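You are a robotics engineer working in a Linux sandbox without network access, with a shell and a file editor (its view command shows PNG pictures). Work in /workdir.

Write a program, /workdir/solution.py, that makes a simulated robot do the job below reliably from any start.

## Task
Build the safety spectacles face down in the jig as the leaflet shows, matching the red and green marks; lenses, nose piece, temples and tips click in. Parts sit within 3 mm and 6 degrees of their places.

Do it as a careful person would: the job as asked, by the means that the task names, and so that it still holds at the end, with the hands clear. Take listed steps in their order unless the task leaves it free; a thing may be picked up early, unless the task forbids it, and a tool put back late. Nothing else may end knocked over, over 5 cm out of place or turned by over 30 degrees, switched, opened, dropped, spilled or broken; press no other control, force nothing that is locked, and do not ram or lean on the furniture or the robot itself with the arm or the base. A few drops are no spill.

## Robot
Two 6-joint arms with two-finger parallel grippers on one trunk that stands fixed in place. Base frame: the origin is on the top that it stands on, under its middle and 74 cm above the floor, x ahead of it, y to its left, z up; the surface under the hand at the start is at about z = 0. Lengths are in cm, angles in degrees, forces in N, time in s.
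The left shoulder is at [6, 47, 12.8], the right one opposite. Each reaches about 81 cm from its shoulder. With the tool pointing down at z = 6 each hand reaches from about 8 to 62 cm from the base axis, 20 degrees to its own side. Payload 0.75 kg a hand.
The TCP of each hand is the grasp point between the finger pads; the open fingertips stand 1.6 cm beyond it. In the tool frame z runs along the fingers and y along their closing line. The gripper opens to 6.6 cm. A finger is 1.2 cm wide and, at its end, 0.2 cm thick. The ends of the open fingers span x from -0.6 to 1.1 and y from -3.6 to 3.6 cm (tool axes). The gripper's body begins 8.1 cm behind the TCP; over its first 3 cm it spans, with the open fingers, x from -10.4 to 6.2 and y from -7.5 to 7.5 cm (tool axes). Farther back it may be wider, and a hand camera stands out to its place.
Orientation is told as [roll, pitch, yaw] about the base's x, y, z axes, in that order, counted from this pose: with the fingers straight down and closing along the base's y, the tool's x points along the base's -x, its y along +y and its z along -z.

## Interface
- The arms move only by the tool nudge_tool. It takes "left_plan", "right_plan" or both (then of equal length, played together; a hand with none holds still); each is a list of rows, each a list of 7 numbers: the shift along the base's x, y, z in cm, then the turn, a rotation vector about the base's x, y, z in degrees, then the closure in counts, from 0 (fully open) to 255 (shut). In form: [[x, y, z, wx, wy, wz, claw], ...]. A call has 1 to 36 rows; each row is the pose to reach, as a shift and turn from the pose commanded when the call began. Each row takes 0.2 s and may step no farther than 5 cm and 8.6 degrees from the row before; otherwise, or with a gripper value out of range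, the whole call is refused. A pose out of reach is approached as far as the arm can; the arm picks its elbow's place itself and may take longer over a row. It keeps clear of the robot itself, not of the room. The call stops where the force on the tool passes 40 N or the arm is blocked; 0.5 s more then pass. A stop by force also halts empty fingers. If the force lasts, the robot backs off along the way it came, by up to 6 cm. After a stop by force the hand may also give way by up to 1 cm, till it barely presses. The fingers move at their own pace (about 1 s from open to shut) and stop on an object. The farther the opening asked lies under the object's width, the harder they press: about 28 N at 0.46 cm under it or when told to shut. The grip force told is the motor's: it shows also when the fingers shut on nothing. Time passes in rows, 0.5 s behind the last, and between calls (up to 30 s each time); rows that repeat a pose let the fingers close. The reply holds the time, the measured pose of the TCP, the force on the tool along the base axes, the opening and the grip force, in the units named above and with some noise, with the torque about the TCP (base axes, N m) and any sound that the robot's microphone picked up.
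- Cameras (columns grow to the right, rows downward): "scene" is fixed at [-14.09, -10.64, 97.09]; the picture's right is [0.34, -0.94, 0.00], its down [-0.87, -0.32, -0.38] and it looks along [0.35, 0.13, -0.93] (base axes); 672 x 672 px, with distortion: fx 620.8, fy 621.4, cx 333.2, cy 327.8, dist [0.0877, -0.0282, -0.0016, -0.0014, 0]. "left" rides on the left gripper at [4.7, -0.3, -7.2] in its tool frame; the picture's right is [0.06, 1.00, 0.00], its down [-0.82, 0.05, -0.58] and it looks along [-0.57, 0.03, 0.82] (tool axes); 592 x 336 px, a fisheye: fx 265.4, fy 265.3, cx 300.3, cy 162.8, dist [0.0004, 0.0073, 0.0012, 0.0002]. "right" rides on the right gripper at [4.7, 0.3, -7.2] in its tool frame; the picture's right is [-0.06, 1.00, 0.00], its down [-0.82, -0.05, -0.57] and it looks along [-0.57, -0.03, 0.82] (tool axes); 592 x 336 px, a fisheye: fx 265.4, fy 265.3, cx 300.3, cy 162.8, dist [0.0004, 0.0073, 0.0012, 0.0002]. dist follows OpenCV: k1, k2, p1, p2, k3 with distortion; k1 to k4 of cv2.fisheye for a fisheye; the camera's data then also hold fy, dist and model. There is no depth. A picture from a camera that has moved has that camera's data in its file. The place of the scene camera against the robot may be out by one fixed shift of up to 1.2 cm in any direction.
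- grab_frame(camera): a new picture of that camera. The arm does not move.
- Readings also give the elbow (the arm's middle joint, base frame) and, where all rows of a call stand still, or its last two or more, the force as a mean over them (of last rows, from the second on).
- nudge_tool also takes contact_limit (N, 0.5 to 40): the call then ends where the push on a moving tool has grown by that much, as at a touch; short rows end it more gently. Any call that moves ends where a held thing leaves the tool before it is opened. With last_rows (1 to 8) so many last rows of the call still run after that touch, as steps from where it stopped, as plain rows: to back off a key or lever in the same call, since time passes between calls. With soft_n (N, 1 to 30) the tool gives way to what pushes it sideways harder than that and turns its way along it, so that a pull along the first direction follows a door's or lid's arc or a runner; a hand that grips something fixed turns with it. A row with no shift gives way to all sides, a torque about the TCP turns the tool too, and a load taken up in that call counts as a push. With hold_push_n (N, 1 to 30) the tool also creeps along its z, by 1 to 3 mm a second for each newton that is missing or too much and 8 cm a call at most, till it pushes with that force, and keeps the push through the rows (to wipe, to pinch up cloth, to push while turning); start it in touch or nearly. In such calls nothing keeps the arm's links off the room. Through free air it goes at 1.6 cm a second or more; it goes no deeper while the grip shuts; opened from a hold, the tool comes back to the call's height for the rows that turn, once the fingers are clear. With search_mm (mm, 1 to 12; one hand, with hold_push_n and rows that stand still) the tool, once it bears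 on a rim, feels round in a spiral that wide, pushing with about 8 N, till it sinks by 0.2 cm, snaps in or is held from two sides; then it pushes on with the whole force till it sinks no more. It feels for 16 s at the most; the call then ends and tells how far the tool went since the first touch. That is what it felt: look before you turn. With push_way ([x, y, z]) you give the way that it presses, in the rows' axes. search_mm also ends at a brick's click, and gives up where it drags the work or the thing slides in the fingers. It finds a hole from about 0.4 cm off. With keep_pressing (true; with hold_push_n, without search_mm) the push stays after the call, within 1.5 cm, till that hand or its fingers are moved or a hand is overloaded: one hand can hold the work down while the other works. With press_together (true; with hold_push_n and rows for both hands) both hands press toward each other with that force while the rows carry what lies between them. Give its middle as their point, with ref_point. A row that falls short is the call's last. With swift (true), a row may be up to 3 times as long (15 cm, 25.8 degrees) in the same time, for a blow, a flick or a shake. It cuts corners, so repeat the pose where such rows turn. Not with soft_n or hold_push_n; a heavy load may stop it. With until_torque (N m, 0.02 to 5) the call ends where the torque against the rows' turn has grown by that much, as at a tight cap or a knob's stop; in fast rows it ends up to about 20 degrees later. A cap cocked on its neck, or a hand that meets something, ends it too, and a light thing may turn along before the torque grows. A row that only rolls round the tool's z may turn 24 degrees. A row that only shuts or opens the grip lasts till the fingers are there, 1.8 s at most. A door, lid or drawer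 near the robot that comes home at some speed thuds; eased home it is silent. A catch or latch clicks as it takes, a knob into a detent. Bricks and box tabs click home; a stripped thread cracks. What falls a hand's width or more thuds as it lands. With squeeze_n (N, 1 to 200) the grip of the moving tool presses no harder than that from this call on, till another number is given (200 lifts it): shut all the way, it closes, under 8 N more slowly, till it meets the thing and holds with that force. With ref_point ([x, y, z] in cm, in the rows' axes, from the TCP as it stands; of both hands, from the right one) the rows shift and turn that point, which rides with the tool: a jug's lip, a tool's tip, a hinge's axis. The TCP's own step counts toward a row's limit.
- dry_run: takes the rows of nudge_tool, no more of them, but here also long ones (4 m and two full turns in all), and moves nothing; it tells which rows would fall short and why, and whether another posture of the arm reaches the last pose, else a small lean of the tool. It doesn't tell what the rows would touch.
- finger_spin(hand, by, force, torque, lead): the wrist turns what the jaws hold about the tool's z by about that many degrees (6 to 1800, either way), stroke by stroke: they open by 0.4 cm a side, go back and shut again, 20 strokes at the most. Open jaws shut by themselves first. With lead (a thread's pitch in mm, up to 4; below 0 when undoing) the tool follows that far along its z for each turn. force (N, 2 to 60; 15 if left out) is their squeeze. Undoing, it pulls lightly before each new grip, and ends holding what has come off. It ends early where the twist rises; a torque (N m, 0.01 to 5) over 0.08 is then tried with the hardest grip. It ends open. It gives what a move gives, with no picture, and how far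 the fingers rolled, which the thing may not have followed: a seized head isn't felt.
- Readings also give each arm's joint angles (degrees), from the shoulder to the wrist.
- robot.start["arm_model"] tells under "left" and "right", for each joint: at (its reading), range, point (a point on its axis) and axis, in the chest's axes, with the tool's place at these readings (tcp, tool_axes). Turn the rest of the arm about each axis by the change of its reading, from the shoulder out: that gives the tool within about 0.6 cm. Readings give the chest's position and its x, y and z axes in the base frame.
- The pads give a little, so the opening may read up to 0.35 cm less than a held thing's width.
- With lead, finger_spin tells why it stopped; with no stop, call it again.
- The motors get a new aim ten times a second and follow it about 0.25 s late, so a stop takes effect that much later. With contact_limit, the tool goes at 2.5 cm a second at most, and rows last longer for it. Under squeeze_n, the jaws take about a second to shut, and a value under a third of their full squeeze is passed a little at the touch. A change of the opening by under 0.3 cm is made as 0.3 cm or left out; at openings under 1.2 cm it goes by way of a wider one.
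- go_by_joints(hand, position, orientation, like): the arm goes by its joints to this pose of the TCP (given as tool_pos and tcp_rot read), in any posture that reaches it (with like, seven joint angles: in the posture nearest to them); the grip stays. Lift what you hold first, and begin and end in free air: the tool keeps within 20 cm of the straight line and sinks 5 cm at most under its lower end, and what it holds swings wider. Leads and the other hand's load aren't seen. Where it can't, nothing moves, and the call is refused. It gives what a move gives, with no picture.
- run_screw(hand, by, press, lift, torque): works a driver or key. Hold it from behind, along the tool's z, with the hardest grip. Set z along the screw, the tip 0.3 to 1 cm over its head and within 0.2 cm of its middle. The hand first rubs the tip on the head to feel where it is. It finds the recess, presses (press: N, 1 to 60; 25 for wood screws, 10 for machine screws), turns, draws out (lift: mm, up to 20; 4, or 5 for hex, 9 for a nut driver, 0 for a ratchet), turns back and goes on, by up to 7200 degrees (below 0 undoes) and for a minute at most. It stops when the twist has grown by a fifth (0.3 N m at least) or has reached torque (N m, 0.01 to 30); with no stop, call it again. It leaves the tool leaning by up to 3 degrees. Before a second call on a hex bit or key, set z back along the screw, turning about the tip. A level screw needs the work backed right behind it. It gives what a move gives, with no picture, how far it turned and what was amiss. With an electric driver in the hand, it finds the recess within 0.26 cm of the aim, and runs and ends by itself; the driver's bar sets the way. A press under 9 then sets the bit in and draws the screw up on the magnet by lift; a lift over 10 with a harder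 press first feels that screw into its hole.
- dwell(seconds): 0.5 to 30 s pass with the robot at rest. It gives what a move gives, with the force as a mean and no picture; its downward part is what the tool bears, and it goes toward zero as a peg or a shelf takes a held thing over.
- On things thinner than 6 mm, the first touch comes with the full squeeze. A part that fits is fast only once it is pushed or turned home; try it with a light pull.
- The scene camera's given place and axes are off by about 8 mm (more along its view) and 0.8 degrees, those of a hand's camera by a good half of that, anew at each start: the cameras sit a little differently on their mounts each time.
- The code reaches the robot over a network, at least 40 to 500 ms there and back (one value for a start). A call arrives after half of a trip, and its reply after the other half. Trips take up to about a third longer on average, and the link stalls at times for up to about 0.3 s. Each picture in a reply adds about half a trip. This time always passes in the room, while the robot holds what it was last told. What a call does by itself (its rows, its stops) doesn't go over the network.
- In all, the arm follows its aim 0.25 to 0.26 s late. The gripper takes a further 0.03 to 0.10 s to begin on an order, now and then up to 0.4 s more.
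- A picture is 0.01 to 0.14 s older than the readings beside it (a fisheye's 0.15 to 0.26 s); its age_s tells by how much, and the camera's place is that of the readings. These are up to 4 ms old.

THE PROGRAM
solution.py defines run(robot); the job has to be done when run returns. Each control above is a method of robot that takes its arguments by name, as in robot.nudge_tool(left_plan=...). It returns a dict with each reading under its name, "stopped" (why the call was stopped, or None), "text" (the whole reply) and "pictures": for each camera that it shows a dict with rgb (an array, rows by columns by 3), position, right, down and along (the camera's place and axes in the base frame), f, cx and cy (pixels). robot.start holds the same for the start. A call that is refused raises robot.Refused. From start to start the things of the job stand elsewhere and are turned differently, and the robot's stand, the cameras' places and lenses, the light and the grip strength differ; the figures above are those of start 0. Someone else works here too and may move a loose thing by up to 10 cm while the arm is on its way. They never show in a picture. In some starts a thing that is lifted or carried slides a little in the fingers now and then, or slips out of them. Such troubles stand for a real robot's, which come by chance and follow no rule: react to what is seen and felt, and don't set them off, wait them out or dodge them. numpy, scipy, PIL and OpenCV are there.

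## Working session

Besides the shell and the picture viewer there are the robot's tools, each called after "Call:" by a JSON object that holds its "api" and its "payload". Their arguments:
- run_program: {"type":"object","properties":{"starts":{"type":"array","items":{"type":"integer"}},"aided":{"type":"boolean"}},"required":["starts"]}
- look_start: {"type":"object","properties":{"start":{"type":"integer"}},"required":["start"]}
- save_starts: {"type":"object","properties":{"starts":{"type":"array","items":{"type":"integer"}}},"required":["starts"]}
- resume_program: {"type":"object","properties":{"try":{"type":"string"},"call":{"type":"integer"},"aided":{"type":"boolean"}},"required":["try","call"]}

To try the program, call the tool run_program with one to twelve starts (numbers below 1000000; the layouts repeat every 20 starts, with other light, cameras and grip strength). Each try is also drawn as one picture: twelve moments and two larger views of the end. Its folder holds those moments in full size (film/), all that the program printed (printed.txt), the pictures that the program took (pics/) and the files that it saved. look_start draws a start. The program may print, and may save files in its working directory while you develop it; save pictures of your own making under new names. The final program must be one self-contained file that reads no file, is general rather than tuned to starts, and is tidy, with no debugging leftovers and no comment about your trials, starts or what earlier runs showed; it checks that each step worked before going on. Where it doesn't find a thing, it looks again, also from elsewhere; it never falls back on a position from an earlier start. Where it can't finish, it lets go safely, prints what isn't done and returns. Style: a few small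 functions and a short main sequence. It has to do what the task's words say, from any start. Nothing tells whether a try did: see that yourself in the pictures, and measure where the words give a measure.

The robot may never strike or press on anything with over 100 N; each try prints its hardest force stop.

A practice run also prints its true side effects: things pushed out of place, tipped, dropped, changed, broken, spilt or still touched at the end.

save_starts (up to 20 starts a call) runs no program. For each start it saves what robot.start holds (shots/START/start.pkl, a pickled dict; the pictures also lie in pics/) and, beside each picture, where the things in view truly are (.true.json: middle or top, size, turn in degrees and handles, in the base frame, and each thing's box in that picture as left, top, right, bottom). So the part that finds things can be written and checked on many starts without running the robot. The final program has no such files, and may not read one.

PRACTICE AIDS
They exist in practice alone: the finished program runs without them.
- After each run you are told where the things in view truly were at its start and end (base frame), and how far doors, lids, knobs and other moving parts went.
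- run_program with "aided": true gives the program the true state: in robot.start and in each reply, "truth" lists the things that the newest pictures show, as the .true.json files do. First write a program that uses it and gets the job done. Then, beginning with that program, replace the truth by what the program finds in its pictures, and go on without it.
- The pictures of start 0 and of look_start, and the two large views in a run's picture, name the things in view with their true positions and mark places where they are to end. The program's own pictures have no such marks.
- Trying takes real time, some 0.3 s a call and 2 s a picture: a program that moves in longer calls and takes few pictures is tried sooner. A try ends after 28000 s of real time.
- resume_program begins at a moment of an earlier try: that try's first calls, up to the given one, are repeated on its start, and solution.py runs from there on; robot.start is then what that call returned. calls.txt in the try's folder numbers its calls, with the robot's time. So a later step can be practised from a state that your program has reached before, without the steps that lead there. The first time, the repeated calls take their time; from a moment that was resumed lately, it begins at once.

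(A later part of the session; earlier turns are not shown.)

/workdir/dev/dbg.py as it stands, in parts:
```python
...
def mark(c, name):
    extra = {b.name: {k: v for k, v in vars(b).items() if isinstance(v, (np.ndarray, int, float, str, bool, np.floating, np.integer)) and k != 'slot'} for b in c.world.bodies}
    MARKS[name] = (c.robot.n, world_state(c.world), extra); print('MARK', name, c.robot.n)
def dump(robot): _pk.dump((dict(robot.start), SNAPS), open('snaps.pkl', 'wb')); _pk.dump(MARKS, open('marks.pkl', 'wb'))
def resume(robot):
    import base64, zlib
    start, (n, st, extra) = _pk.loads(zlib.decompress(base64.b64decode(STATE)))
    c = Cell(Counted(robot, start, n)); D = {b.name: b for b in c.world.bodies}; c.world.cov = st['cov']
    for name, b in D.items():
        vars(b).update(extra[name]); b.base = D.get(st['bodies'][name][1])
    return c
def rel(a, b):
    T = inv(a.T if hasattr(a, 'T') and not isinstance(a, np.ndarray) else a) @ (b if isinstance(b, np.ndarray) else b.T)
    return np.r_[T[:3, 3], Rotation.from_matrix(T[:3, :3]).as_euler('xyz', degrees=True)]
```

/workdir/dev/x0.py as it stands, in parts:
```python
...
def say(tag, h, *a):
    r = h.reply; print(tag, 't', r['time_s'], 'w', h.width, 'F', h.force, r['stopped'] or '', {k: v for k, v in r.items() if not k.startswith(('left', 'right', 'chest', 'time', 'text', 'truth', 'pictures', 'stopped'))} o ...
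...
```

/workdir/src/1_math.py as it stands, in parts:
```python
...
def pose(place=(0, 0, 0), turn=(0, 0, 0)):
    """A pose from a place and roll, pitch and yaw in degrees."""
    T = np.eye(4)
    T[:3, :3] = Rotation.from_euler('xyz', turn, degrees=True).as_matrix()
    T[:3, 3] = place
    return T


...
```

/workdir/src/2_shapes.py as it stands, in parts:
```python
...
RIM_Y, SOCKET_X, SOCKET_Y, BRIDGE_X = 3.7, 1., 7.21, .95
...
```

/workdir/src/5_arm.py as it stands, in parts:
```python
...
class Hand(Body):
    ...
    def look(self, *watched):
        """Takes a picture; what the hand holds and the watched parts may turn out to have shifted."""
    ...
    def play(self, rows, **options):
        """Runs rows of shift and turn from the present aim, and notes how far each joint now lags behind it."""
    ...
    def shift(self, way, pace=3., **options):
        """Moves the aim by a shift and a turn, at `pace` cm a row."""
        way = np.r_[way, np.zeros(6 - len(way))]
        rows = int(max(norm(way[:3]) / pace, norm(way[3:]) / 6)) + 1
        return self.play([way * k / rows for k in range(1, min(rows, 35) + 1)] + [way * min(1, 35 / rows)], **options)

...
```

```bash
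cd /workdir; cat src/1_math.py src/2_shapes.py src/3_view.py
```

```text
"""Builds the safety spectacles in the jig.

Solid models of the bench, the parts and the fingers are laid on the edges in the hand cameras' pictures.
One Kalman filter holds their poses together with the arms' joint offsets and the cameras' mounts, and the
hands are steered by it. Lengths are in cm; poses are 4x4 matrices in the base frame unless said otherwise.
"""
import cv2
import numpy as np
from scipy.linalg import expm
from scipy.spatial import ConvexHull
from scipy.spatial.transform import Rotation


# ---------------------------------------------------------------- poses

def pose(place=(0, 0, 0), turn=(0, 0, 0)):
    """A pose from a place and roll, pitch and yaw in degrees."""
    T = np.eye(4)
    T[:3, :3] = Rotation.from_euler('xyz', turn, degrees=True).as_matrix()
    T[:3, 3] = place
    return T


def pose_from_axes(place, axes):
    T = pose(place)
    T[:3, :3] = Rotation.from_matrix(np.transpose(axes)).as_matrix()
    return T


inv = np.linalg.inv
DOWN = pose(turn=(0, 180, 0))  # the tool's axes with the fingers straight down


def apply(T, points):
    return np.asarray(points, float) @ T[:3, :3].T + T[:3, 3]


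def screw(twist):
    """The motion along a twist (shift, turn in radians)."""
    x, y, z, a, b, c = twist
    return expm(np.array([[0, -c, b, x], [c, 0, -a, y], [-b, a, 0, z], [0, 0, 0, 0]]))


def adjoint(T):
    R = T[:3, :3]
    return np.block([[R, np.cross(T[:3, 3], R.T).T], [np.zeros((3, 3)), R]])


def gap(goal, T):
    """The shift and the rotation vector in degrees that take T to the goal."""
    return np.r_[goal[:3, 3] - T[:3, 3], Rotation.from_matrix(goal[:3, :3] @ T[:3, :3].T).as_rotvec(degrees=True)]


def norm(v):
    return np.linalg.norm(v, axis=-1)


# ---------------------------------------------------------------- solid models

COLOURS = {  # what faces up, what faces sideways
    'table': ((75, 150, 128), (75, 150, 128)), 'white': ((222, 220, 215), (130, 130, 120)),
    'metal': ((215, 215, 228), (120, 125, 130)), 'pin': ((150, 150, 150), (130, 130, 128)),
    'red': ((215, 70, 70),) * 2, 'green': ((70, 165, 90),) * 2, 'blue': ((60, 85, 165), (45, 70, 150)),
    'amber': ((205, 135, 10),) * 2, 'orange': ((200, 95, 20), (185, 85, 15)), 'grey': ((62, 62, 68), (50, 50, 55)),
    'clear': ((160, 168, 168),) * 2, 'hole': ((35, 38, 50),) * 2, 'post': ((100, 100, 100),) * 2,
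    'finger': ((25, 25, 25),) * 2}
MATERIALS = list(COLOURS)
SIDES = {'red': 1, 'green': -1}


def features(rgb):
    """Brightness and two hues, all little touched by exposure."""
    g = np.log(np.asarray(rgb, np.float32) + 25)
    return np.stack([g @ np.float32([.3, .55, .15]), g[..., 0] - g[..., 1], g[..., 2] - g[..., 1]], -1)


LOOKS = features([c for pair in COLOURS.values() for c in pair])


class Shape:
    """Convex solids, each (material, corners, spacing of the samples on its edges; 0 if it only hides things)."""

    def __init__(self, solids):
        hulls = [ConvexHull(corners) for _, corners, _ in solids]
        faces = [h.equations[np.unique(h.equations.round(5), axis=0, return_index=True)[1]] for h in hulls]
        self.planes = np.tile([0., 0, 0, -1], (len(solids), max(map(len, faces)), 1))
        for planes, own in zip(self.planes, faces):
            planes[:len(own)] = own
        self.materials = np.array([MATERIALS.index(s[0]) for s in solids])
        self.centres = np.array([(h.min_bound + h.max_bound) / 2 for h in hulls])
        self.radii = np.array([norm(h.points - c).max() for h, c in zip(hulls, self.centres)])
        self.corners = np.vstack([h.points for h in hulls])
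        rows = np.array([[*row, material] for hull, solid, material in zip(hulls, solids, self.materials)
                         if solid[2] for row in self.samples(hull, solid[2])])
        self.points, self.spans, self.normals = rows[:, :3], rows[:, 3:6], rows[:, 6:12].reshape(-1, 2, 3)
        self.edge_materials = rows[:, 12].astype(int)

    @staticmethod
    def samples(hull, spacing):
        """Points along the edges, each with its piece of edge and the normals of the faces that meet there."""
        normals = hull.equations[:, :3]
        for i, triangle in enumerate(hull.simplices):
            for k, j in enumerate(hull.neighbors[i]):
                if j > i and normals[i] @ normals[j] < .9999:
                    a, b = hull.points[np.delete(triangle, k)]
                    n = max(1, round(norm(b - a) / spacing))
                    for m in range(n):
                        yield [*(a + (b - a) * (m + .5) / n), *((b - a) / n), *normals[i], *normals[j]]

    def cast(self, eye, rays, up):
        """For rays in the shape's frame: the distance to the first hit and the index of its looks."""
        centres = self.centres - eye
        along = rays @ centres.T
        ray, solid = np.nonzero(((centres ** 2).sum(1) - along ** 2 < self.radii ** 2) & (along > -self.radii))
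        normals = self.planes[solid, :, :3]
        slope = np.einsum('pfk,pk->pf', normals, rays[ray]) + 1e-15
        t = -(self.planes[..., :3] @ eye + self.planes[..., 3])[solid] / slope
        entries = np.where(slope < 0, t, -np.inf)
        face, entry = entries.argmax(1), entries.max(1)
        hit = np.nonzero((entry > 0) & (entry < np.where(slope > 0, t, np.inf).min(1)))[0]
        hit = hit[np.argsort(-entry[hit])]
        depth, label = np.full(len(rays), np.inf), np.zeros(len(rays), int)
        depth[ray[hit]] = entry[hit]
        label[ray[hit]] = 2 * self.materials[solid[hit]] + (normals[hit, face[hit]] @ up < .6)
        return depth, label


def box(xs, ys, zs, at=(0, 0)):
    return np.array([(x + at[0], y + at[1], z) for x in xs for y in ys for z in zs], float)


def slab(half_x, half_y, zs, at=(0, 0)):
    return box((-half_x, half_x), (-half_y, half_y), zs, at)


def prism(outline, zs):
    return np.array([(x, y, z) for x, y in outline for z in zs])


def plate(profile, half_y):
    return np.array([(x, y, z) for x, z in profile for y in (-half_y, half_y)])


def outline(radii, at=(0, 0), side=1):
    angles = np.linspace(0, 2 * np.pi, len(radii), endpoint=False)
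    return np.c_[radii * np.cos(angles), side * np.sin(angles) * radii] + at


def disc(radius, zs, at):
    return prism(outline(np.full(14, radius), at), zs)


LENS_RADII = np.array([1.95, 2.06, 2.33, 2.62, 2.63, 2.54, 2.62, 2.59, 2.3, 2.02,
                       1.94, 2., 2.05, 2.05, 2.07, 2.2, 2.56, 2.57, 2.32, 2.06])
RIM_Y, SOCKET_X, SOCKET_Y, BRIDGE_X = 3.7, 1., 7.21, .95


def bench_shape():
    """The jig with the two trays beside it, about the middle of the jig's foot."""
    solids = [('metal', slab(4.96, 11, (-.01, .79)), .7), ('white', slab(3.77, 9.43, (.79, 3.01)), .5),
              ('white', slab(8.99, 9.5, (-.01, 1.4), (1, 25.02)), .7), ('white', slab(8, 10, (-.01, 1.43), (0, -25.02)), .7),
              ('hole', slab(.3, .3, (1.3, 1.432), (-3, -30.02)), .15)]
    for colour, side in SIDES.items():
        solids += [(colour, disc(.56, (2.9, 3.02), (-2.59, 8.52 * side)), .3),
                   ('post', disc(1., (1.4, 2.6), (6, 25.02 + 5 * side)), 0)]
        for x, y in ((2.69, 5), (-2.67, 5), (1.02, 8.17)):
            pin = np.vstack([disc(.295, (3, 3.49), (x, y * side)), disc(.2, (3.62,), (x, y * side))])
            solids.append(('pin', pin, .2))
    return Shape(solids)


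def frame_shape():
    solids = [('blue', slab(.63, .9, (0, .59), (BRIDGE_X, 0)), .15), ('hole', slab(.3, .3, (.3, .592), (BRIDGE_X, 0)), .1)]
    for colour, side in SIDES.items():
        socket = (SOCKET_X, SOCKET_Y * side)
        solids += [('blue', slab(.78, .595, (0, 1.095), socket), .15), ('hole', slab(.37, .2, (.5, 1.097), socket), .1),
                   (colour, disc(.19, (1.09, 1.105), (1.58, SOCKET_Y * side)), .1),
                   ('blue', slab(.68, .2, (0, .5), (SOCKET_X, 6.5 * side)), 0)]
        outer, wall, ledge = (outline(LENS_RADII + more, (0, RIM_Y * side), side) for more in (.45, .1, -.15))
        for k in range(len(outer)):
            solids += [('blue', prism([outer[k - 1], outer[k], wall[k - 1], wall[k]], (0, .55)), .3),
                       ('blue', prism([ledge[k - 1], ledge[k], wall[k - 1], wall[k]], (0, .22)), .3)]
    return Shape(solids)


def lens_shape(colour):
    side = SIDES[colour]
    return Shape([('amber', prism(outline(LENS_RADII, side=side), (.05, .44)), .3),
                  (colour, disc(.41, (.3, .45), (.2, .63 * side)), .2)])


def nose_shape():
    """About the middle of the block's underside, with the peg below it."""
    prong = plate([(0, -.05), (0, .9), (-1.09, 1.33), (-1.92, .81), (-1.85, -.07)], .18)
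    prong = apply(pose((-.54, .57, 0), (0, 0, -19)), prong)
    return Shape([('grey', slab(.57, .76, (0, .9)), .1), ('grey', slab(.26, .26, (-.52, 0)), .1),
                  ('grey', prong, .1), ('grey', prong * [1, -1, 1], .1)])


def temple_shape(colour):
    return Shape([('pin', slab(.32, .15, (0, .8)), .1), ('blue', slab(.44, .195, (.8, 4.43)), .2),
                  (colour, slab(.44, .195, (4.43, 5.63)), .15),
                  ('blue', np.vstack([slab(.44, .195, (5.63,)), slab(.27, .14, (11.2,))]), .2)])


def shield_shape():
    wing = [(-.63, .33), (-.63, 3.62), (-1.58, 3.51), (-2.8, 2.6), (-3.39, 1.19), (-3.39, .33)]
    return Shape([('clear', slab(.63, .39, (0, 2.16)), .15), ('clear', plate(wing, .12), .15)])


def tip_shape():
    bend = [(-.505, 2.59), (.505, 2.59), (-1.45, 5.24), (-1.99, 5.26), (-2.28, 4.9), (-2.25, 4.56)]
    return Shape([('orange', slab(.505, .305, (0, 2.59)), .15), ('orange', plate(bend, .305), .15)])


def finger_shape(side):
    """In the tool frame, with the gripper shut."""
    end, waist = box((-.18, .83), (-.01, .11), (1.7,)), box((-1.7, 1.68), (.42, 1.92), (-2.5,))
    waist[:, 0] += (waist[:, 0] > 0) * (waist[:, 1] < 1) * .4
    root = box((-3, 3.2), (.5, 3.2), (-4.6, -6.5))
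    return Shape([('finger', np.vstack([end, waist]) * [1, side, 1], .25), ('finger', np.vstack([waist, root]) * [1, side, 1], 0)])


# ---------------------------------------------------------------- pictures

class View:
    """One picture with its lens model; T is the camera's pose as the robot tells it."""

    def __init__(self, picture):
        self.f = np.array([picture['f'], picture.get('fy', picture['f'])], float)
        self.centre = np.array([picture['cx'], picture['cy']], float)
        self.dist = np.array(picture.get('dist', np.zeros(5)), float)
        self.fisheye = picture.get('model') == 'fisheye'
        self.T = pose_from_axes(picture['position'], [picture['right'], picture['down'], picture['along']])
        self.rgb = cv2.GaussianBlur(np.asarray(picture['rgb'], np.float32), (0, 0), .6)
        self.size = np.array(self.rgb.shape[1::-1])

    def stretch(self, r):
        """How far out in the picture a ray lies, against how far out it would without distortion."""
        k = self.dist
        return np.polyval([*k[3::-1], 1] if self.fisheye else [k[4], k[1], k[0], 1], np.minimum(r, 1.5) ** 2)

    def project(self, points):
        """The pixels of points in the camera's frame."""
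        r, z = norm(points[..., :2]) + 1e-12, points[..., 2]
        out = np.arctan2(r, z) if self.fisheye else r / np.maximum(z, 1e-3)
        return points[..., :2] * (out * self.stretch(out) / r)[..., None] * self.f + self.centre

    def rays(self, pixels):
        flat = (pixels - self.centre) / self.f
        seen = out = norm(flat) + 1e-12
        for _ in range(6):
            out = seen / self.stretch(out)
        angle = out if self.fisheye else np.arctan(out)
        return np.c_[flat * (np.sin(angle) / seen)[:, None], np.cos(angle)]

    def shows(self, pixels):
        inside = ((pixels > 4) & (pixels < self.size - 5)).all(-1)
        return inside & (norm(pixels - self.centre) < 285) if self.fisheye else inside

    def cast(self, scene, eye, pixels):
        """Depth and looks of what the scene, a list of (shape, pose), shows at these pixels."""
        rays = self.rays(pixels) @ eye[:3, :3].T
        depth, label = np.full(len(rays), np.inf), np.zeros(len(rays), int)
        for shape, T in scene:
            own_depth, own_label = shape.cast(apply(inv(T), eye[:3, 3]), rays @ T[:3, :3], T[2, :3])
            label = np.where(own_depth < depth, own_label, label)
            depth = np.minimum(depth, own_depth)
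        return depth, label

    def edges(self, shape, T, scene, eye):
        """The samples on the shape's edges that should show: point, normal in the picture, change of looks, weight."""
        facing = np.einsum('nsk,nk->ns', shape.normals, apply(inv(T), eye[:3, 3]) - shape.points) > 0
        up = shape.normals @ T[2, :3] > .6
        i = np.nonzero((facing[:, 0] != facing[:, 1]) | (facing.all(1) & (up[:, 0] != up[:, 1])))[0]
        to_camera = inv(eye) @ T
        i = i[self.shows(self.project(apply(to_camera, shape.points[i])))]
        points, spans = apply(to_camera, shape.points[i]), shape.spans[i] @ to_camera[:3, :3].T
        pixels = self.project(points)
        along = self.project(points + spans / 2) - self.project(points - spans / 2)
        length = norm(along) + 1e-12
        across = along[:, ::-1] * [-1, 1] / length[:, None]
        probes = np.vstack([pixels + s * across for s in (-.05, .05, -1.6, 1.6)])
        depth, label = (a.reshape(4, -1) for a in self.cast(scene, eye, probes))
        change = LOOKS[label[1]] - LOOKS[label[0]]
        own = label // 2 == shape.edge_materials[i]
        good = own[:2].any(0) & (depth[:2].min(0) > norm(points) - .12) & (norm(change) > .24)
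        good &= (norm(LOOKS[label[:2]] - LOOKS[label[2:]]) < .2).all(0)
        good &= (own | (label // 2 != MATERIALS.index('finger'))).all(0)
        good &= ~((shape.points[i, 2] == -.01) & (shape.spans[i, 2] == 0))  # a foot's edge lies in its own shadow
        return shape.points[i][good], across[good], change[good], np.minimum(length[good] / 5, 1)

    def locate(self, pixels, across, change, reach):
        """How far along each normal the picture shows that change of looks, and how clearly (0 to 1)."""
        offsets = np.arange(-2 * round(reach) - 2, 2 * round(reach) + 3) / 2
        profile = 0
        for aside in (-.8, 0, .8):
            at = (pixels + aside * across[:, ::-1] * [1, -1])[:, None] + offsets[:, None] * across[:, None]
            profile = profile + cv2.remap(self.rgb, at.astype(np.float32), None, cv2.INTER_LINEAR,
                                          borderMode=cv2.BORDER_REPLICATE) / 3
        looks, offsets, n = features(profile), offsets[1:-1], np.arange(len(pixels))
        match = np.einsum('nsk,nk->ns', looks[:, 2:] - looks[:, :-2], change) / (change ** 2).sum(1)[:, None]
        peak = (match[:, 1:-1] >= match[:, :-2]) & (match[:, 1:-1] > match[:, 2:])
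        score = peak * np.minimum(match[:, 1:-1], .3) * np.exp(-.5 * (offsets[1:-1] / (reach + .5)) ** 2)
        k = score.argmax(1) + 1
        clear = (score.max(1) > 0) * (match[n, k] > .07) * np.minimum(match[n, k] / .2, 1)
        slope = profile[:, 2:] - profile[:, :-2]
        steepness = np.einsum('nsk,nk->ns', slope, slope[n, k])
        near = np.clip(k[:, None] + np.arange(-2, 3), 1, len(offsets) - 2)
        k = near[n, steepness[n[:, None], near].argmax(1)]
        before, middle, after = (steepness[n, k + d] for d in (-1, 0, 1))
        return offsets[k] + np.clip((before - after) / np.minimum(before - 2 * middle + after, -1e-9) / 4, -.5, .5), clear

    def contrast(self, pixels, across, change, blur):
        """For each set of pixels, how well the blurred picture shows the changes of looks there (1: fully)."""
        looks = cv2.GaussianBlur(features(self.rgb), (0, 0), blur)
        ahead, behind = (cv2.remap(looks, (pixels + s * blur * across).astype(np.float32), None, cv2.INTER_NEAREST)
                         for s in (1, -1))
        match = np.einsum('tnk,nk->tn', ahead - behind, change) / (change ** 2).sum(1) / .68
        return (match.clip(-.3, 1) * self.shows(pixels)).mean(1)
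```

```bash
cd /workdir; cat src/4_world.py src/5_arm.py src/6_setup.py
```

```text
# ---------------------------------------------------------------- where things are

class Body:
    """Something with a pose T; its error is a twist in the base frame, held at `slot` in the world's state."""

    def __init__(self, world, name, T, shape=None):
        self.name, self.T, self.shape = name, T, shape
        self.slot = slice(len(world.cov), len(world.cov) + 6)
        self.base = None  # what it rides on
        self.match = None  # the share of its edges that the last picture bore out
        world.cov = np.pad(world.cov, (0, 6))
        world.bodies.append(self)

    def correct(self, twist):
        self.T = screw(twist) @ self.T

    def solids(self):
        return [(self.shape, self.T)] if self.shape else []


class World:
    def __init__(self):
        self.bodies, self.cov = [], np.zeros((0, 0))
        self.random = np.random.default_rng(0)

    def riders(self, body):
        """The body and all that moves with it."""
        return [body] + [r for b in self.bodies if b.base is body for r in self.riders(b)]

    def add(self, name, base, offset, shape=None):
        body = Body(self, name, base.T @ offset, shape)
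        body.base = base
        self.cov[body.slot] = self.cov[base.slot]
        self.cov[:, body.slot] = self.cov[:, base.slot]
        return body

    def loosen(self, body, shift, turn, about=None):
        """Admits that the body may have moved by about so much (cm, degrees) in the frame `about`, or its own."""
        spread = np.r_[np.broadcast_to(shift, 3), np.radians(np.broadcast_to(turn, 3))]
        effect = np.zeros((len(self.cov), 6))
        for rider in self.riders(body):
            effect[rider.slot] = adjoint(body.T if about is None else about) * spread
        self.cov += effect @ effect.T

    def move(self, body, step, cause=None, effect=None):
        """Moves the body and its riders; `effect` tells how the error of `cause` shows in that step."""
        change = np.eye(len(self.cov))
        for rider in self.riders(body):
            rider.T = step @ rider.T
            change[rider.slot, rider.slot] = adjoint(step)
            if cause:
                change[rider.slot, cause.slot] = effect
        self.cov = change @ self.cov @ change.T

    def scene(self):
        return [solid for body in self.bodies for solid in body.solids()]

    def sight(self, view, camera, body):
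        """The body's visible edge samples, with how they move in the picture with the state; None if too few."""
        parts = [(apply(T, edges[0]), *edges[1:]) for shape, T in body.solids()
                 for edges in [view.edges(shape, T, self.scene(), camera.T)]]
        if sum(len(p[0]) for p in parts) < 8:
            return None
        points, across, change, weight = map(np.concatenate, zip(*parts))
        to_camera = inv(camera.T)
        pixels = view.project(apply(to_camera, points))
        pull = np.array([((view.project(apply(to_camera, points + d)) - pixels) * across).sum(1)
                         for d in np.eye(3) * 1e-4]).T * 1e4
        slope = np.zeros((len(points), len(self.cov)))
        slope[:, body.slot] = np.c_[pull, np.cross(points, pull)]
        slope[:, camera.slot] -= slope[:, body.slot]
        return points, pixels, across, change, weight, slope

    def spread(self, slope):
        """How many pixels the less certain samples may be off."""
        return np.percentile(np.einsum('ni,ni->n', slope @ self.cov, slope), 80) ** .5

    def posterior(self, slope, weight):
        return np.linalg.solve(np.eye(len(self.cov)) + self.cov @ (slope.T * weight) @ slope, self.cov)

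    def correct(self, errors):
        for body in self.bodies:
            body.correct(errors[body.slot])

    def search(self, view, camera, body):
        """Draws poses for a body whose place in the picture is too uncertain to follow its edges, and keeps the best."""
        points, pixels, across, change, weight, slope = self.sight(view, camera, body)
        few = self.random.permutation(len(points))[:150]
        pick = np.eye(len(self.cov))[body.slot] - np.eye(len(self.cov))[camera.slot]
        prior = pick @ self.cov @ pick.T
        middle, blur = points.mean(0), np.clip(self.spread(slope) / 4, 2, 8)
        twists = self.random.multivariate_normal(np.zeros(6), prior * 1.5, 4000, check_valid='ignore')
        for _ in range(4):
            turns = Rotation.from_rotvec(twists[:, 3:]).as_matrix()
            moved = (points[few] - middle) @ turns.transpose(0, 2, 1) + (
                middle + twists[:, :3] + np.cross(twists[:, 3:], middle))[:, None]
            score = view.contrast(view.project(apply(inv(camera.T), moved)), across[few], change[few], blur)
            best = twists[np.argsort(-score)[:25]]
            scatter = .3 * np.cov(best.T) + prior * (blur / self.spread(slope) / 2) ** 2
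            twists = np.repeat(best, 40, 0) + self.random.multivariate_normal(np.zeros(6), scatter, 1000, check_valid='ignore')
            blur = max(2, blur * .65)
        self.correct(self.cov @ pick.T @ np.linalg.solve(prior + 1e-12 * np.eye(6), best[0]))
        self.cov = self.posterior(slope, np.full(len(points), 1.5 / len(points)))

    def fit(self, view, camera, bodies):
        """Corrects all poses by how the edges of these bodies lie in the picture."""
        for body in bodies:
            body.match = None
        for body in bodies:
            sight = self.sight(view, camera, body)
            if sight and self.spread(sight[-1]) > 5:
                self.search(view, camera, body)
        total, reach = np.zeros(len(self.cov)), {}
        for narrowing in (1, .6, .3, 0):
            rows = []
            for body in bodies:
                if sight := self.sight(view, camera, body):
                    _, pixels, across, change, weight, slope = sight
                    wide = max(2, narrowing * reach.setdefault(body, np.clip(2 + 2.5 * self.spread(slope), 3, 12)))
                    miss, clear = view.locate(pixels, across, change, wide)
                    body.match = np.average((abs(miss) < 1) & (clear > 0), weights=weight)
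                    belief = 1 if narrowing else np.clip((body.match - .4) / .3, 0, 1)
                    rows.append((slope, miss, weight * clear * belief, np.full(len(miss), wide / 4)))
            if not rows:
                return
            slope, miss, weight, scale = map(np.concatenate, zip(*rows))
            step = np.zeros(len(total))
            for softening in (3, 1.5, 1):
                trust = weight / (1 + ((miss - slope @ step) / scale / softening) ** 2)
                cov = self.posterior(slope, trust)
                step = cov @ (slope.T * trust) @ (miss + slope @ total) - total
            self.correct(step)
            total += step
        self.cov = (cov + cov.T) / 2

    def remember(self):
        return self.cov.copy(), [dict(vars(body)) for body in self.bodies]

    def recall(self, memory):
        self.cov = memory[0].copy()
        for body, state in zip(self.bodies, memory[1]):
            vars(body).update(state)

    def observe(self, view, camera, bodies, doubts):
        """Fits the picture. Where a body in doubt is not borne out, it tries again with that body loosened."""
        before = self.remember()
        self.fit(view, camera, bodies)
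        for body, looseness in doubts:
            if body.match is not None and body.match < .72:
                first, match = self.remember(), body.match
                self.recall(before)
                self.loosen(body, *looseness)
                loosened = self.remember()
                self.fit(view, camera, bodies)
                if (body.match or 0) > max(.65, match + .15):
                    before = loosened
                else:
                    self.recall(first)


# ---------------------------------------------------------------- arms

JOINTS = [0, 1, 3, 4, 5, 6]
SLACK = np.array([.12, .9, .3, .25, .25, .25])  # degrees that a joint lets its aim run ahead before it follows
PAD = np.array([.33, 0, 1.7])  # the middle of the fingertips' ends in the tool frame
FULL_WIDTH = 6.6


class JointOffsets(Body):
    """True less told joint angles, in radians."""

    def __init__(self, world, name):
        super().__init__(world, name, None)
        self.angles = np.zeros(6)

    def correct(self, errors):
        self.angles = self.angles + errors


class Hand(Body):
    """An arm with its gripper and camera; T is the tool's true pose."""

    def __init__(self, robot, world, side):
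        start, model = robot.start, robot.start['arm_model'][side]
        self.robot, self.world, self.side = robot, world, side
        self.rest = np.radians(model['at'])[JOINTS]
        axes, points = np.array(model['axis'])[JOINTS], np.array(model['point'])[JOINTS] + start['chest position']
        axes /= norm(axes)[:, None]
        self.screws, self.shoulder = np.c_[np.cross(points, axes), axes], points[1]
        self.fingers = {s: finger_shape(s) for s in (1, -1)}
        self.lag, self.lead, self.claw = np.zeros(6), np.zeros(6), 0
        self.read(start)
        self.offsets = JointOffsets(world, side + ' joints')
        super().__init__(world, side + ' hand', self.told)
        effect = np.zeros((len(world.cov), 6))
        effect[self.offsets.slot], effect[self.slot] = np.eye(6), self.chain(self.angles)[1]
        effect *= np.radians([.8, .8, 1, 2.5, 2, 2.5])
        world.cov += effect @ effect.T
        world.loosen(self, .1, .2)
        self.told_mount = inv(self.told) @ View(start['pictures'][side]).T
        self.camera = world.add(side + ' camera', self, self.told_mount)
        world.loosen(self.camera, .35, .45)

    def solids(self):
        return [(shape, self.T @ pose((0, s * self.width / 2, 0))) for s, shape in self.fingers.items()]

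    def chain(self, angles):
        """The motion of the tool from the rest posture, and the joints' twists (columns)."""
        motion, twists = np.eye(4), []
        for twist, angle in zip(self.screws, angles - self.rest):
            twists.append(adjoint(motion) @ twist)
            motion = motion @ screw(twist * angle)
        return motion, np.transpose(twists)

    def jacobian(self):
        """Shift and turn of the tool, in cm and degrees, for a degree of each joint."""
        twists = adjoint(pose(-self.told[:3, 3])) @ self.chain(self.angles)[1]
        return np.vstack([np.radians(twists[:3]), twists[3:]])

    def read(self, reply):
        self.told = pose(reply[self.side + '_tool_pos'], reply[self.side + '_tcp_rot']) @ DOWN
        self.angles = np.radians(reply[self.side + '_joint angles'])[JOINTS]
        self.width = reply[self.side + '_grip_width']
        self.force = np.array(reply[self.side + '_contact_force'])

    def follow(self, told, angles):
        """Carries the hand, and what rides on it, from that earlier reading to the present one."""
        ends = []
        for T, q in ((told, angles), (self.told, self.angles)):
            motion, twists = self.chain(q + self.offsets.angles)
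            ends.append((motion @ inv(self.chain(q)[0]) @ T, twists))
        step = ends[1][0] @ inv(ends[0][0])
        self.world.move(self, step, self.offsets, ends[1][1] - adjoint(step) @ ends[0][1])
        way = gap(self.told, told)
        far = min(1, norm(way[:3]) / 15 + norm(way[3:]) / 45) ** .5
        self.world.loosen(self, .012 + .08 * far, .05 + .15 * far)

    def look(self, *watched):
        """Takes a picture; what the hand holds and the watched parts may turn out to have shifted."""
        view = View(self.robot.grab_frame(camera=self.side)['pictures'][self.side])
        before, self.told = self.told, view.T @ inv(self.told_mount)
        self.follow(before, self.angles)
        things = [b for b in self.world.bodies if b.shape]
        doubts = [(b, ((.25, .03, .25), (1, 7, 1), self.T @ pose(PAD))) for b in things if b.base is self]
        doubts += [(b, (.25, 2.5)) for b in watched]
        self.world.observe(view, self.camera, [self] * (self.claw == 0) + things, doubts)
        return view

    def play(self, rows, **options):
        """Runs rows of shift and turn from the present aim, and notes how far each joint now lags behind it."""
        told, angles, lag = self.told, self.angles, self.jacobian() @ self.lag
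        plan = [[*map(float, row), self.claw] for row in rows]
        reply = self.robot.nudge_tool(**{self.side + '_plan': plan}, **options)
        self.read(reply)
        self.follow(told, angles)
        short = np.array(rows[-1]) - gap(self.told, told)
        self.lag = np.clip(np.linalg.lstsq(self.jacobian(), lag + short, rcond=1e-3)[0], -SLACK, SLACK)
        self.lead = self.lead + short
        self.reply = reply
        return reply

    def shift(self, way, pace=3., **options):
        """Moves the aim by a shift and a turn, at `pace` cm a row."""
        way = np.r_[way, np.zeros(6 - len(way))]
        rows = int(max(norm(way[:3]) / pace, norm(way[3:]) / 6)) + 1
        return self.play([way * k / rows for k in range(1, min(rows, 35) + 1)] + [way * min(1, 35 / rows)], **options)

    def grip(self, width, **options):
        """Opens or shuts the fingers to that width."""
        self.claw = int(np.clip(255 * (1 - width / FULL_WIDTH), 0, 255))
        return self.play([np.zeros(6)] * 3, **options)

    def step(self, way, **options):
        """Moves by a shift and a turn, taking up the slack of the joints that have to turn back."""
        jacobian = self.jacobian()
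        turns = np.linalg.lstsq(jacobian, way, rcond=1e-3)[0]
        wanted = SLACK * np.clip(turns / (.08 + .05 * SLACK), -1, 1)
        extra = np.where((wanted - self.lag) * turns > 0, wanted - self.lag, 0)
        return self.shift(way + jacobian @ extra * (norm(way[:3]) < 6), **options)

    def go(self, goal, within=.4, point=PAD, tries=10):
        """Brings the tool to a pose, till the given point of it lies within that of its place (per axis)."""
        for _ in range(tries):
            way, miss = gap(goal, self.T), apply(goal, point) - apply(self.T, point)
            if (abs(miss) < within).all() and norm(way[3:]) < 1 + 4 * np.min(within):
                self.lead = self.jacobian() @ self.lag
                return True
            self.step(way)
        return False

    def relax(self):
        """Takes back what the aim has run ahead since the hand last stood free, so that it presses no more."""
        self.shift(-self.lead)


# ---------------------------------------------------------------- finding things

class Cell:
    """The robot's two hands, the bench and the parts."""

    def __init__(self, robot):
        self.robot, self.world = robot, World()
        world = self.world
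        self.hands = {side: Hand(robot, world, side) for side in ('left', 'right')}
        self.overhead = Body(world, 'scene camera', View(robot.start['pictures']['scene']).T)
        world.loosen(self.overhead, .7, .6)
        self.bench = Body(world, 'bench', pose((26, 0, 0)), bench_shape())
        world.loosen(self.bench, (6, 9, .1), (.05, .05, 1))
        self.parts = {}
        self.expect('frame', frame_shape(), (-3.5, 25.02, 2.4), (.1, .1, .02), (.3, .3, 1))
        for colour, side in SIDES.items():
            self.expect(colour + ' lens', lens_shape(colour), (6, 25.02 + 5 * side, 2.6), (1, 1, .2), (10, 10, 6))
            self.expect(colour + ' temple', temple_shape(colour), (4.97, -20.02 + 2.5 * side, .6), .03, (.5, 1, 1))
            self.expect(colour + ' shield', shield_shape(), (-2.5, -20.02 + 2.5 * side, 1.43), .02, (.5, .5, 2))
            self.expect(colour + ' tip', tip_shape(), (5.03, -30.02 - 2.5 * side, 1.43), .03, (1, 3, 2))

    def expect(self, name, shape, place, shift, turn):
        self.parts[name] = self.world.add(name, self.bench, pose(place), shape)
        self.world.loosen(self.parts[name], shift, turn)
```

```bash
cd /workdir; cat dev/mk.sh dev/dbg.py dev/emb.py dev/x0.py dev/x1.py dev/off.py dev/ov.py dev/o2.py
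```

```text
cd /workdir; cat src/*.py dev/dbg.py "$@" > solution.py; python -c "import ast;ast.parse(open('solution.py').read())"

import pickle as _pk, time as _tm
np.set_printoptions(precision=2, suppress=True, linewidth=200)
SNAPS = []; VERBOSE = True
def world_state(w): return dict(cov=w.cov.copy(), bodies={b.name: (None if b.T is None else b.T.copy(), getattr(b, 'base', None) and b.base.name, getattr(b, 'angles', None), getattr(b, 'width', None), b.match, b.shape is not None) for b in w.bodies})
_fit = World.fit
_vinit = View.__init__
def vinit(s, p): _vinit(s, p); s.pic = p
View.__init__ = vinit
def fit(w, view, camera, bodies):
    before = world_state(w); t = _tm.process_time(); _fit(w, view, camera, bodies)
    pic = dict(view.pic); pic['rgb'] = cv2.imencode('.png', np.asarray(pic['rgb'], np.uint8))[1]
    SNAPS.append((pic, camera.name, [b.name for b in bodies], before, world_state(w)))
    VERBOSE and print('  look', len(SNAPS) - 1, camera.name[:5], '%.1fs' % (_tm.process_time() - t), ' '.join('%s:%.2f' % (''.join(x[:3] for x in b.name.split()), b.match) for b in bodies if b.match is not None and (b.match < .8 or b.name in ('bench', 'frame') or getattr(b.base, 'side', 0))))
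World.fit = fit
MARKS = {}
class Counted:
    def __init__(s, robot, start=None, n=0): s.robot, s.n, s.Refused = robot, n, robot.Refused; s.start = start or robot.start
    def __getattr__(s, k):
        def call(**kw):
            s.n += 1; return getattr(s.robot, k)(**kw)
        return call
def mark(c, name):
    extra = {b.name: {k: v for k, v in vars(b).items() if isinstance(v, (np.ndarray, int, float, str, bool, np.floating, np.integer)) and k != 'slot'} for b in c.world.bodies}
    MARKS[name] = (c.robot.n, world_state(c.world), extra); print('MARK', name, c.robot.n)
def dump(robot): _pk.dump((dict(robot.start), SNAPS), open('snaps.pkl', 'wb')); _pk.dump(MARKS, open('marks.pkl', 'wb'))
def resume(robot):
    import base64, zlib
    start, (n, st, extra) = _pk.loads(zlib.decompress(base64.b64decode(STATE)))
    c = Cell(Counted(robot, start, n)); D = {b.name: b for b in c.world.bodies}; c.world.cov = st['cov']
    for name, b in D.items():
        vars(b).update(extra[name]); b.base = D.get(st['bodies'][name][1])
    return c
def rel(a, b):
    T = inv(a.T if hasattr(a, 'T') and not isinstance(a, np.ndarray) else a) @ (b if isinstance(b, np.ndarray) else b.T)
    return np.r_[T[:3, 3], Rotation.from_matrix(T[:3, :3]).as_euler('xyz', degrees=True)]
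import sys,pickle,zlib,base64,numpy as np
run,name=sys.argv[1:3]
start=pickle.load(open(f'/workdir/runs/{run}/snaps.pkl','rb'))[0]; m=pickle.load(open(f'/workdir/runs/{run}/marks.pkl','rb'))[name]
for p in start['pictures'].values(): p['rgb']=np.zeros((8,8,3),np.uint8)
open('/workdir/dev/state.py','w').write('STATE = %r\n'%base64.b64encode(zlib.compress(pickle.dumps((start,m)))))
print('resume',run,'call',m[0])

def hold(point, turn): return pose(point, turn) @ DOWN @ pose(-PAD)
def up(T, h): return pose((0, 0, h)) @ T
def carry(hand, part, goal): return goal @ inv(part.T) @ hand.T
def say(tag, h, *a):
    r = h.reply; print(tag, 't', r['time_s'], 'w', h.width, 'F', h.force, r['stopped'] or '', {k: v for k, v in r.items() if not k.startswith(('left', 'right', 'chest', 'time', 'text', 'truth', 'pictures', 'stopped'))} or '', *a)
def setup(robot):
    c = Cell(robot); w = c.world; s = robot.start
    w.fit(View(s['pictures']['scene']), c.overhead, [c.bench])
    for h in c.hands.values(): w.fit(View(s['pictures'][h.side]), h.camera, [h, c.bench])
    return c
def pick(c, h, part, grip, width, hover=(5, 1.5)):
    w = c.world
    for k, z in enumerate(hover):
        h.go(up(part.T @ grip, z), .5)
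        h.look()
        if k == 0: h.grip(width + 1.5)
    ok = h.go(part.T @ grip, .1, tries=20); say('at grip', h, ok, rel(part.T @ grip, h)); h.look()
    h.grip(0); h.play([np.zeros(6)] * 2); part.base = h
    w.loosen(part, (.03, .08, .03), (1.5, 1, 1.5), h.T @ pose(PAD)); h.look(); say('shut', h, rel(part.T @ grip, h), rel(c.bench, part))
def frame_in(c):
    w = c.world; L, R = c.hands['left'], c.hands['right']; B = c.bench; F = c.parts['frame']
    R.go(B.T @ hold((-2, -27, 20), (0, -20, 0)), 1.5); R.look()
    L.go(B.T @ hold((-2, 25, 17), (0, -10, -45)), 1.5); L.look()
    grip = hold((BRIDGE_X, 0, .17), (0, -12, -90))
    pick(c, L, F, grip, 1.26)
    L.go(up(L.T, 5), 1); L.look(); say('lifted', L, rel(F.T @ grip, L))
    seat = lambda z: B.T @ pose((0, 0, 3.01 + z))
    for z, tol in ((4, .6), (1.2, .2), (.9, (.05, .05, .2))):
        ok = L.go(carry(L, F, seat(z)), tol, tries=20); L.look(); say('over', L, ok, rel(seat(0), F))
    for k in range(5):
        L.step(gap(carry(L, F, seat(max(rel(seat(0), F)[2] - .35, -.2))), L.T)); say('down', L, rel(seat(0), F))
    print('lead', L.lead); L.relax(); say('relaxed', L, rel(seat(0), F))
    L.look(); say('seated', L, rel(seat(0), F))
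    F.base = B; L.grip(2.6); say('open', L, rel(F.T @ grip, L)); w.loosen(F, .05, .5); L.go(up(L.T, 4), 1); L.grip(6.6); L.look(F); say('left', L, rel(seat(0), F))
    L.go(B.T @ hold((-2, 20, 17), (0, -10, -45)), 1.5)
def run(robot):
    robot = Counted(robot); c = setup(robot)
    try:
        frame_in(c); mark(c, 'frame')
        w = c.world; L, R = c.hands['left'], c.hands['right']; B = c.bench; F = c.parts['frame']; P = c.parts['green temple']
        R.go(B.T @ hold((1, -7, 17), (0, -30, 0)), 1); R.go(B.T @ hold((1, -7.2, 8), (0, -30, 0)), 1); R.look(); print(rel(B, F))
        R.go(B.T @ hold((0, -10, 17), (0, -30, 0)), 1)
        grip = hold((.35, 0, 3.6), (0, -35, 0))
        R.go(B.T @ hold((0, -22.5, 17), (0, -35, 0)), 1); R.grip(3.5)
        R.go(pose((-4, 0, 4)) @ P.T @ grip, .5); R.look()
        pick(c, R, P, grip, .4, (2.5, 1))
        for z in (.8, 1, 3): R.step(np.r_[0, 0, z, 0, 0, 0]); say('lift', R, rel(B, P))
        R.look(); say('lifted', R, rel(P.T @ grip, R))
        R.go(carry(R, P, B.T @ pose((1, -20, 8))), 1); R.go(carry(R, P, B.T @ pose((1, -7.2, 8))), 1); R.look()
        # the other camera looks at its end
        L.go(B.T @ hold((1, -3.5, 8.5), (0, -45, -90)), 1); L.look(); print(rel(P.T @ grip, R))
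        seat = lambda z: F.T @ pose((SOCKET_X, -SOCKET_Y, 1.095 + z))
        for z, tol in ((1.2, .2), (.3, (.04, .04, .15))):
            ok = R.go(carry(R, P, seat(z)), tol, apply(inv(R.T) @ P.T, (0, 0, 0)), tries=30); R.look(); say('over', R, ok, rel(seat(0), P)); L.look(); say('over', R, ok, rel(seat(0), P))
        mark(c, 'hover')
    finally: dump(robot)
import glob,sys,pickle,os
sys.path.insert(0,'/workdir/dev')
for f in sorted(glob.glob('/workdir/src/*.py')): exec(compile(open(f).read(),f,'exec'))
exec(open('/workdir/dev/dbg.py').read())
from sheet import sheet
class Fake:
    def __init__(s,start): s.start=start
def overlay(w,view,camera,s=2,bodies=None):
    im=cv2.resize(np.ascontiguousarray(np.asarray(view.pic['rgb'])[...,::-1]),None,fx=s,fy=s,interpolation=cv2.INTER_CUBIC)
    for b in bodies or w.bodies:
        g=b.solids() and w.sight(view,camera,b)
        if not g: continue
        miss,clear=view.locate(g[1],g[2],g[3],2)
        for p,m,c in zip(g[1],miss,clear): cv2.circle(im,tuple(np.round(((p+.5)*s-.5)*16).astype(int).tolist()),13,(255,0,255) if c>0 and abs(m)<1 else (0,255,255),-1,cv2.LINE_AA,4)
    return im
def restore(w,st):
    D={b.name:b for b in w.bodies}; w.cov=st['cov'].copy()
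    for n,(T,base,ang,width,match,known) in st['bodies'].items():
        b=D[n]; b.T=None if T is None else T.copy(); b.base=D.get(base); b.match=match
        if ang is not None: b.angles=ang
        if width is not None: b.width=width
    return D
def snaps(run):
    start,S=pickle.load(open(f'/workdir/runs/{run}/snaps.pkl','rb'))
    for s in S: s[0]['rgb']=cv2.imdecode(s[0]['rgb'],1)
    return start,S
def shot(k): return pickle.load(open(f'/workdir/shots/{k}/start.pkl','rb'))
def truth(k):
    import json; D={}
    for f in glob.glob(f'/workdir/shots/{k}/pics/*.true.json'):
        for t in json.load(open(f))['things']: D.setdefault(t['name'],t)
    return D
exec(open('/workdir/dev/off.py').read())
def load_cell(run):
    start,S=snaps(run); c=Cell(Fake(start)); return c,S
if __name__=='__main__':
    run=sys.argv[1]; cols=int(sys.argv[2]); s=float(sys.argv[3]); crop=[int(x*s) for x in eval(sys.argv[4])] if sys.argv[4]!='-' else None
    c,S=load_cell(run); ims=[]
    for a in sys.argv[5:]:
        k=int(a.strip('br')); pic,cam,names,before,after=S[k]; D=restore(c.world,before if 'b' in a else after); v=View(pic)
        im=overlay(c.world,v,D[cam],s,[c.overhead] if 'r' in a else None)
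        if crop: im=im[crop[1]:crop[3],crop[0]:crop[2]]
        if v.fisheye: im=im[::-1,::-1].copy()
        cv2.putText(im,a+' '+cam[0],(4,16),0,.55,(0,255,255),2); ims.append(im)
    sheet(ims,'/tmp/a.png',cols,1.,rot=False)
exec(open('/workdir/dev/ov.py').read().split("if __name__")[0])
c,S=load_cell('009_start0'); w=c.world
def plane(k,name,a,b,ra,rb,s,grid=.5,O=(0,0,0),gamma=.7):
    pic,cam,_,_,st=S[k]; D=restore(w,st); v=View(pic)
    I,J=np.meshgrid(np.arange(ra[0],ra[1],1/s),np.arange(rb[1],rb[0],-1/s))
    uv=v.project(apply(inv(D[cam].T)@D[name].T,np.array(O)+I[...,None]*np.array(a)+J[...,None]*np.array(b))).astype(np.float32)
    im=cv2.remap(pic['rgb'][...,::-1].copy(),uv,None,cv2.INTER_CUBIC); im=(255*(im/255.)**gamma).astype(np.uint8)
    for i in np.arange(np.ceil(ra[0]/grid)*grid,ra[1],grid):
        cv2.putText(im,'%g'%i,(int((i-ra[0])*s),12),0,.4,(0,0,255))
        for j in np.arange(np.ceil(rb[0]/grid)*grid,rb[1],grid): cv2.circle(im,(int(round((i-ra[0])*s)),int(round((rb[1]-j)*s))),1,(0,0,255),-1)
    for j in np.arange(np.ceil(rb[0]/grid)*grid,rb[1],grid): cv2.putText(im,'%g'%j,(0,int((rb[1]-j)*s)),0,.4,(0,0,255))
    return im
X,Y,Z=np.eye(3)
if __name__=='__main__':
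  ims=[plane(k,'green temple',X,Z,(-1.2,1.2),(-1,2.5),120) for k in (23,25)]+[plane(k,'green temple',-Y,Z,(-1.2,1.2),(-1,2.5),120,O=(-.33,0,0)) for k in (21,24)]+[plane(25,'green temple',X,Z,(-1.2,1.2),(8.5,12),120)]
  sheet(ims,'/tmp/a.png',5,1.,rot=False)
```

View /workdir/start0/pics/000_scene.png

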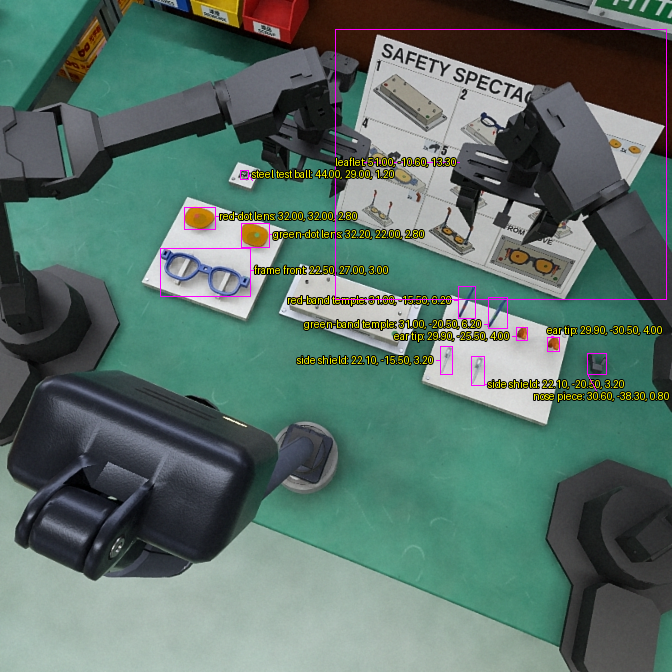

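```bash
cd /workdir; tail -30 runs/010_start0/printed.txt; ls runs/010_start0 runs/010_start0/film; cat shots/0/pics/*scene*.true.json | head -c 3500
```

```text
open t 48.2 w 2.63 F [ 2.2 -3.3  0.5]   [-0.06  0.22  0.07 -0.21  3.32 -0.33]
  look 15 left  0.4s ben:1.00 fra:0.98
left t 52.3 w 6.61 F [ 3.7 -7.1  0.3]   [-0.07  0.03  0.03  0.41  0.07 -0.15]
MARK frame 48
  look 16 right 0.4s ben:0.97 fra:0.99 redshi:0.59 greshi:0.70
[-0.06  0.05  3.05  0.11  0.22 -0.14]
  look 17 right 0.2s ben:0.87 fra:0.91
  look 18 right 0.2s ben:0.89
  look 19 right 0.2s ben:0.89
at grip t 77.7 w 1.9 F [ 0.1  0.9 -2.7]   True [ 0.06  0.05 -0.02 -0.1   0.05 -0.21]
  look 20 right 0.2s ben:0.89
  look 21 right 0.4s ben:0.90 gretem:0.97
shut t 80.8 w 0.28 F [0.2 1.2 0.4]   [ 0.13  0.   -0.07 -2.05 -0.58 -3.01] [  5.02 -22.54   0.64  -0.02   1.08  -4.81]
lift t 82.3 w 0.28 F [ 0.5  0.2 -3. ]   [  5.03 -22.57   1.38  -0.13   1.19  -4.81]
lift t 83.3 w 0.28 F [ 0.3 -0.1 -2.7]   [  5.1  -22.61   2.36  -0.07   1.21  -4.78]
lift t 84.5 w 0.28 F [ 0.8  0.3 -3.7]   [  5.12 -22.52   5.36  -0.28   1.45  -4.87]
  look 22 right 0.2s ben:0.96 gretem:0.95
lifted t 84.5 w 0.28 F [ 0.8  0.3 -3.7]   [ 0.12  0.   -0.06 -1.96 -0.21 -2.92]
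  look 23 right 0.3s ben:0.98 fra:0.96 gretem:0.93
  look 24 left  0.4s ben:0.96 fra:0.98 gretem:0.86
[ 0.11  0.   -0.04 -2.13 -0.05 -3.2 ]
  look 25 right 0.4s ben:0.94 fra:0.99 gretem:0.91
over t 97.0 w 0.28 F [ 0.9  4.7 -1.3]   True [-0.03 -0.04  1.09 -0.    0.03  0.3 ]
  look 26 left  0.4s ben:0.95 fra:0.99 gretem:0.93
over t 97.0 w 0.28 F [ 0.9  4.7 -1.3]   True [-0.04 -0.04  1.09  0.01  0.01  0.49]
  look 27 right 0.4s ben:0.93 fra:0.99 gretem:0.91 greshi:0.63
over t 100.0 w 0.28 F [-1.6 -4.   2.2]   True [-0.03 -0.    0.45  0.4  -0.16  0.33]
  look 28 left  0.4s ben:0.93 fra:0.99 gretem:0.93
over t 100.0 w 0.28 F [-1.6 -4.   2.2]   True [-0.03 -0.    0.45  0.4  -0.15  0.4 ]
MARK hover 90
runs/010_start0:
calls.txt
film
film.png
marks.pkl
pics
printed.txt
snaps.pkl
solution.py

runs/010_start0/film:
00_0s.png
01_12s.png
02_18s.png
03_28s.png
04_38s.png
05_44s.png
06_55s.png
07_62s.png
08_73s.png
09_85s.png
10_91s.png
11_101s.png
{"time_s": 0.0, "things": [{"name": "frame front", "centre": [22.5, 27.0, 3.0], "size": [15.6, 4.8, 1.1], "yaw": -90.0, "tilt": 0, "foot_top_z": [2.4, 3.5], "box": [160, 248, 250, 296]}, {"name": "side shield", "centre": [22.1, -15.5, 3.2], "size": [0.8, 4.0, 3.6], "yaw": -90.0, "tilt": 0, "foot_top_z": [1.4, 5.0], "box": [440, 346, 452, 374]}, {"name": "side shield", "centre": [22.1, -20.5, 3.2], "size": [0.8, 4.0, 3.6], "yaw": -90.0, "tilt": 0, "foot_top_z": [1.4, 5.0], "box": [471, 356, 484, 385]}, {"name": "red-dot lens", "centre": [32.0, 32.0, 2.8], "size": [4.9, 3.9, 0.5], "yaw": -90.0, "tilt": 0, "foot_top_z": [2.6, 3.1], "box": [184, 207, 215, 229]}, {"name": "red-band temple", "centre": [31.0, -15.5, 6.2], "size": [0.4, 0.9, 11.2], "yaw": -90.0, "tilt": 0, "foot_top_z": [0.6, 11.8], "box": [458, 286, 475, 318]}, {"name": "ear tip",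 "centre": [29.9, -25.5, 4.0], "size": [0.7, 3.0, 5.2], "yaw": -90.0, "tilt": 3, "foot_top_z": [1.3, 6.7], "box": [516, 327, 527, 340]}, {"name": "green-dot lens", "centre": [32.2, 22.0, 2.8], "size": [4.9, 3.9, 0.5], "yaw": -92.0, "tilt": 0, "foot_top_z": [2.6, 3.1], "box": [241, 223, 269, 247]}, {"name": "green-band temple", "centre": [31.0, -20.5, 6.2], "size": [0.4, 0.9, 11.2], "yaw": -90.0, "tilt": 0, "foot_top_z": [0.6, 11.8], "box": [488, 297, 507, 328]}, {"name": "ear tip", "centre": [29.9, -30.5, 4.0], "size": [0.7, 3.0, 5.2], "yaw": -90.0, "tilt": 3, "foot_top_z": [1.3, 6.7], "box": [547, 337, 559, 351]}, {"name": "nose piece", "centre": [30.6, -38.3, 0.8], "size": [2.7, 3.0, 2.0], "yaw": 94.0, "tilt": 14, "foot_top_z": [-0.5, 2.1], "box": [587, 353, 606, 374]}, {"name": "leaflet", "centre": [51.0, -10.6, 13.3], "size": [42.0, 19.3, 26.5], "yaw": -93.0, "tilt": 0, "foot_top_z": [0.0, 26.5], "box": [335, 29, 666, 299]}, {"name": "steel test ball", "centre": [44.0, 29.0, 1.2], "size": [1.6, 1.6, 1.6], "yaw": -90.0, "tilt": 0, "foot_top_z": [0.4, 2.0], "box": [240, 170, 248, 179]}]}
```

```bash
cd /workdir; python dev/emb.py 010_start0 hover
cat > dev/x2.py <<'EOF'
def run(robot):
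    c = resume(robot); robot = c.robot
    try:
        w = c.world; L, R = c.hands['left'], c.hands['right']; B = c.bench; F = c.parts['frame']; P = c.parts['green temple']
        seat = F.T @ pose((SOCKET_X, -SOCKET_Y, 1.095))
        for k in range(9):
            R.shift((0, 0, -.25)); say('down', R, rel(seat, P), R.lead)
            if k in (3, 8): print(R.reply['text'])
        L.look(); R.look(); say('in', R, rel(seat, P), rel(B, F))
        R.shift((0, 0, -.1), hold_push_n=15, push_way=[0, 0, -1]); say('push', R, rel(seat, P), R.lead); print(R.reply['text'])
        R.play([np.zeros(6)] * 10, hold_push_n=25, push_way=[0, 0, -1]); say('push', R, rel(seat, P), R.lead); print(R.reply['text'])
        L.look(); R.look(); say('in', R, rel(seat, P), rel(B, F))
        mark(c, 'in')
    finally: dump(robot)
EOF
sh dev/mk.sh dev/state.py dev/x0.py dev/x2.py
```

```text
resume 010_start0 call 90
```

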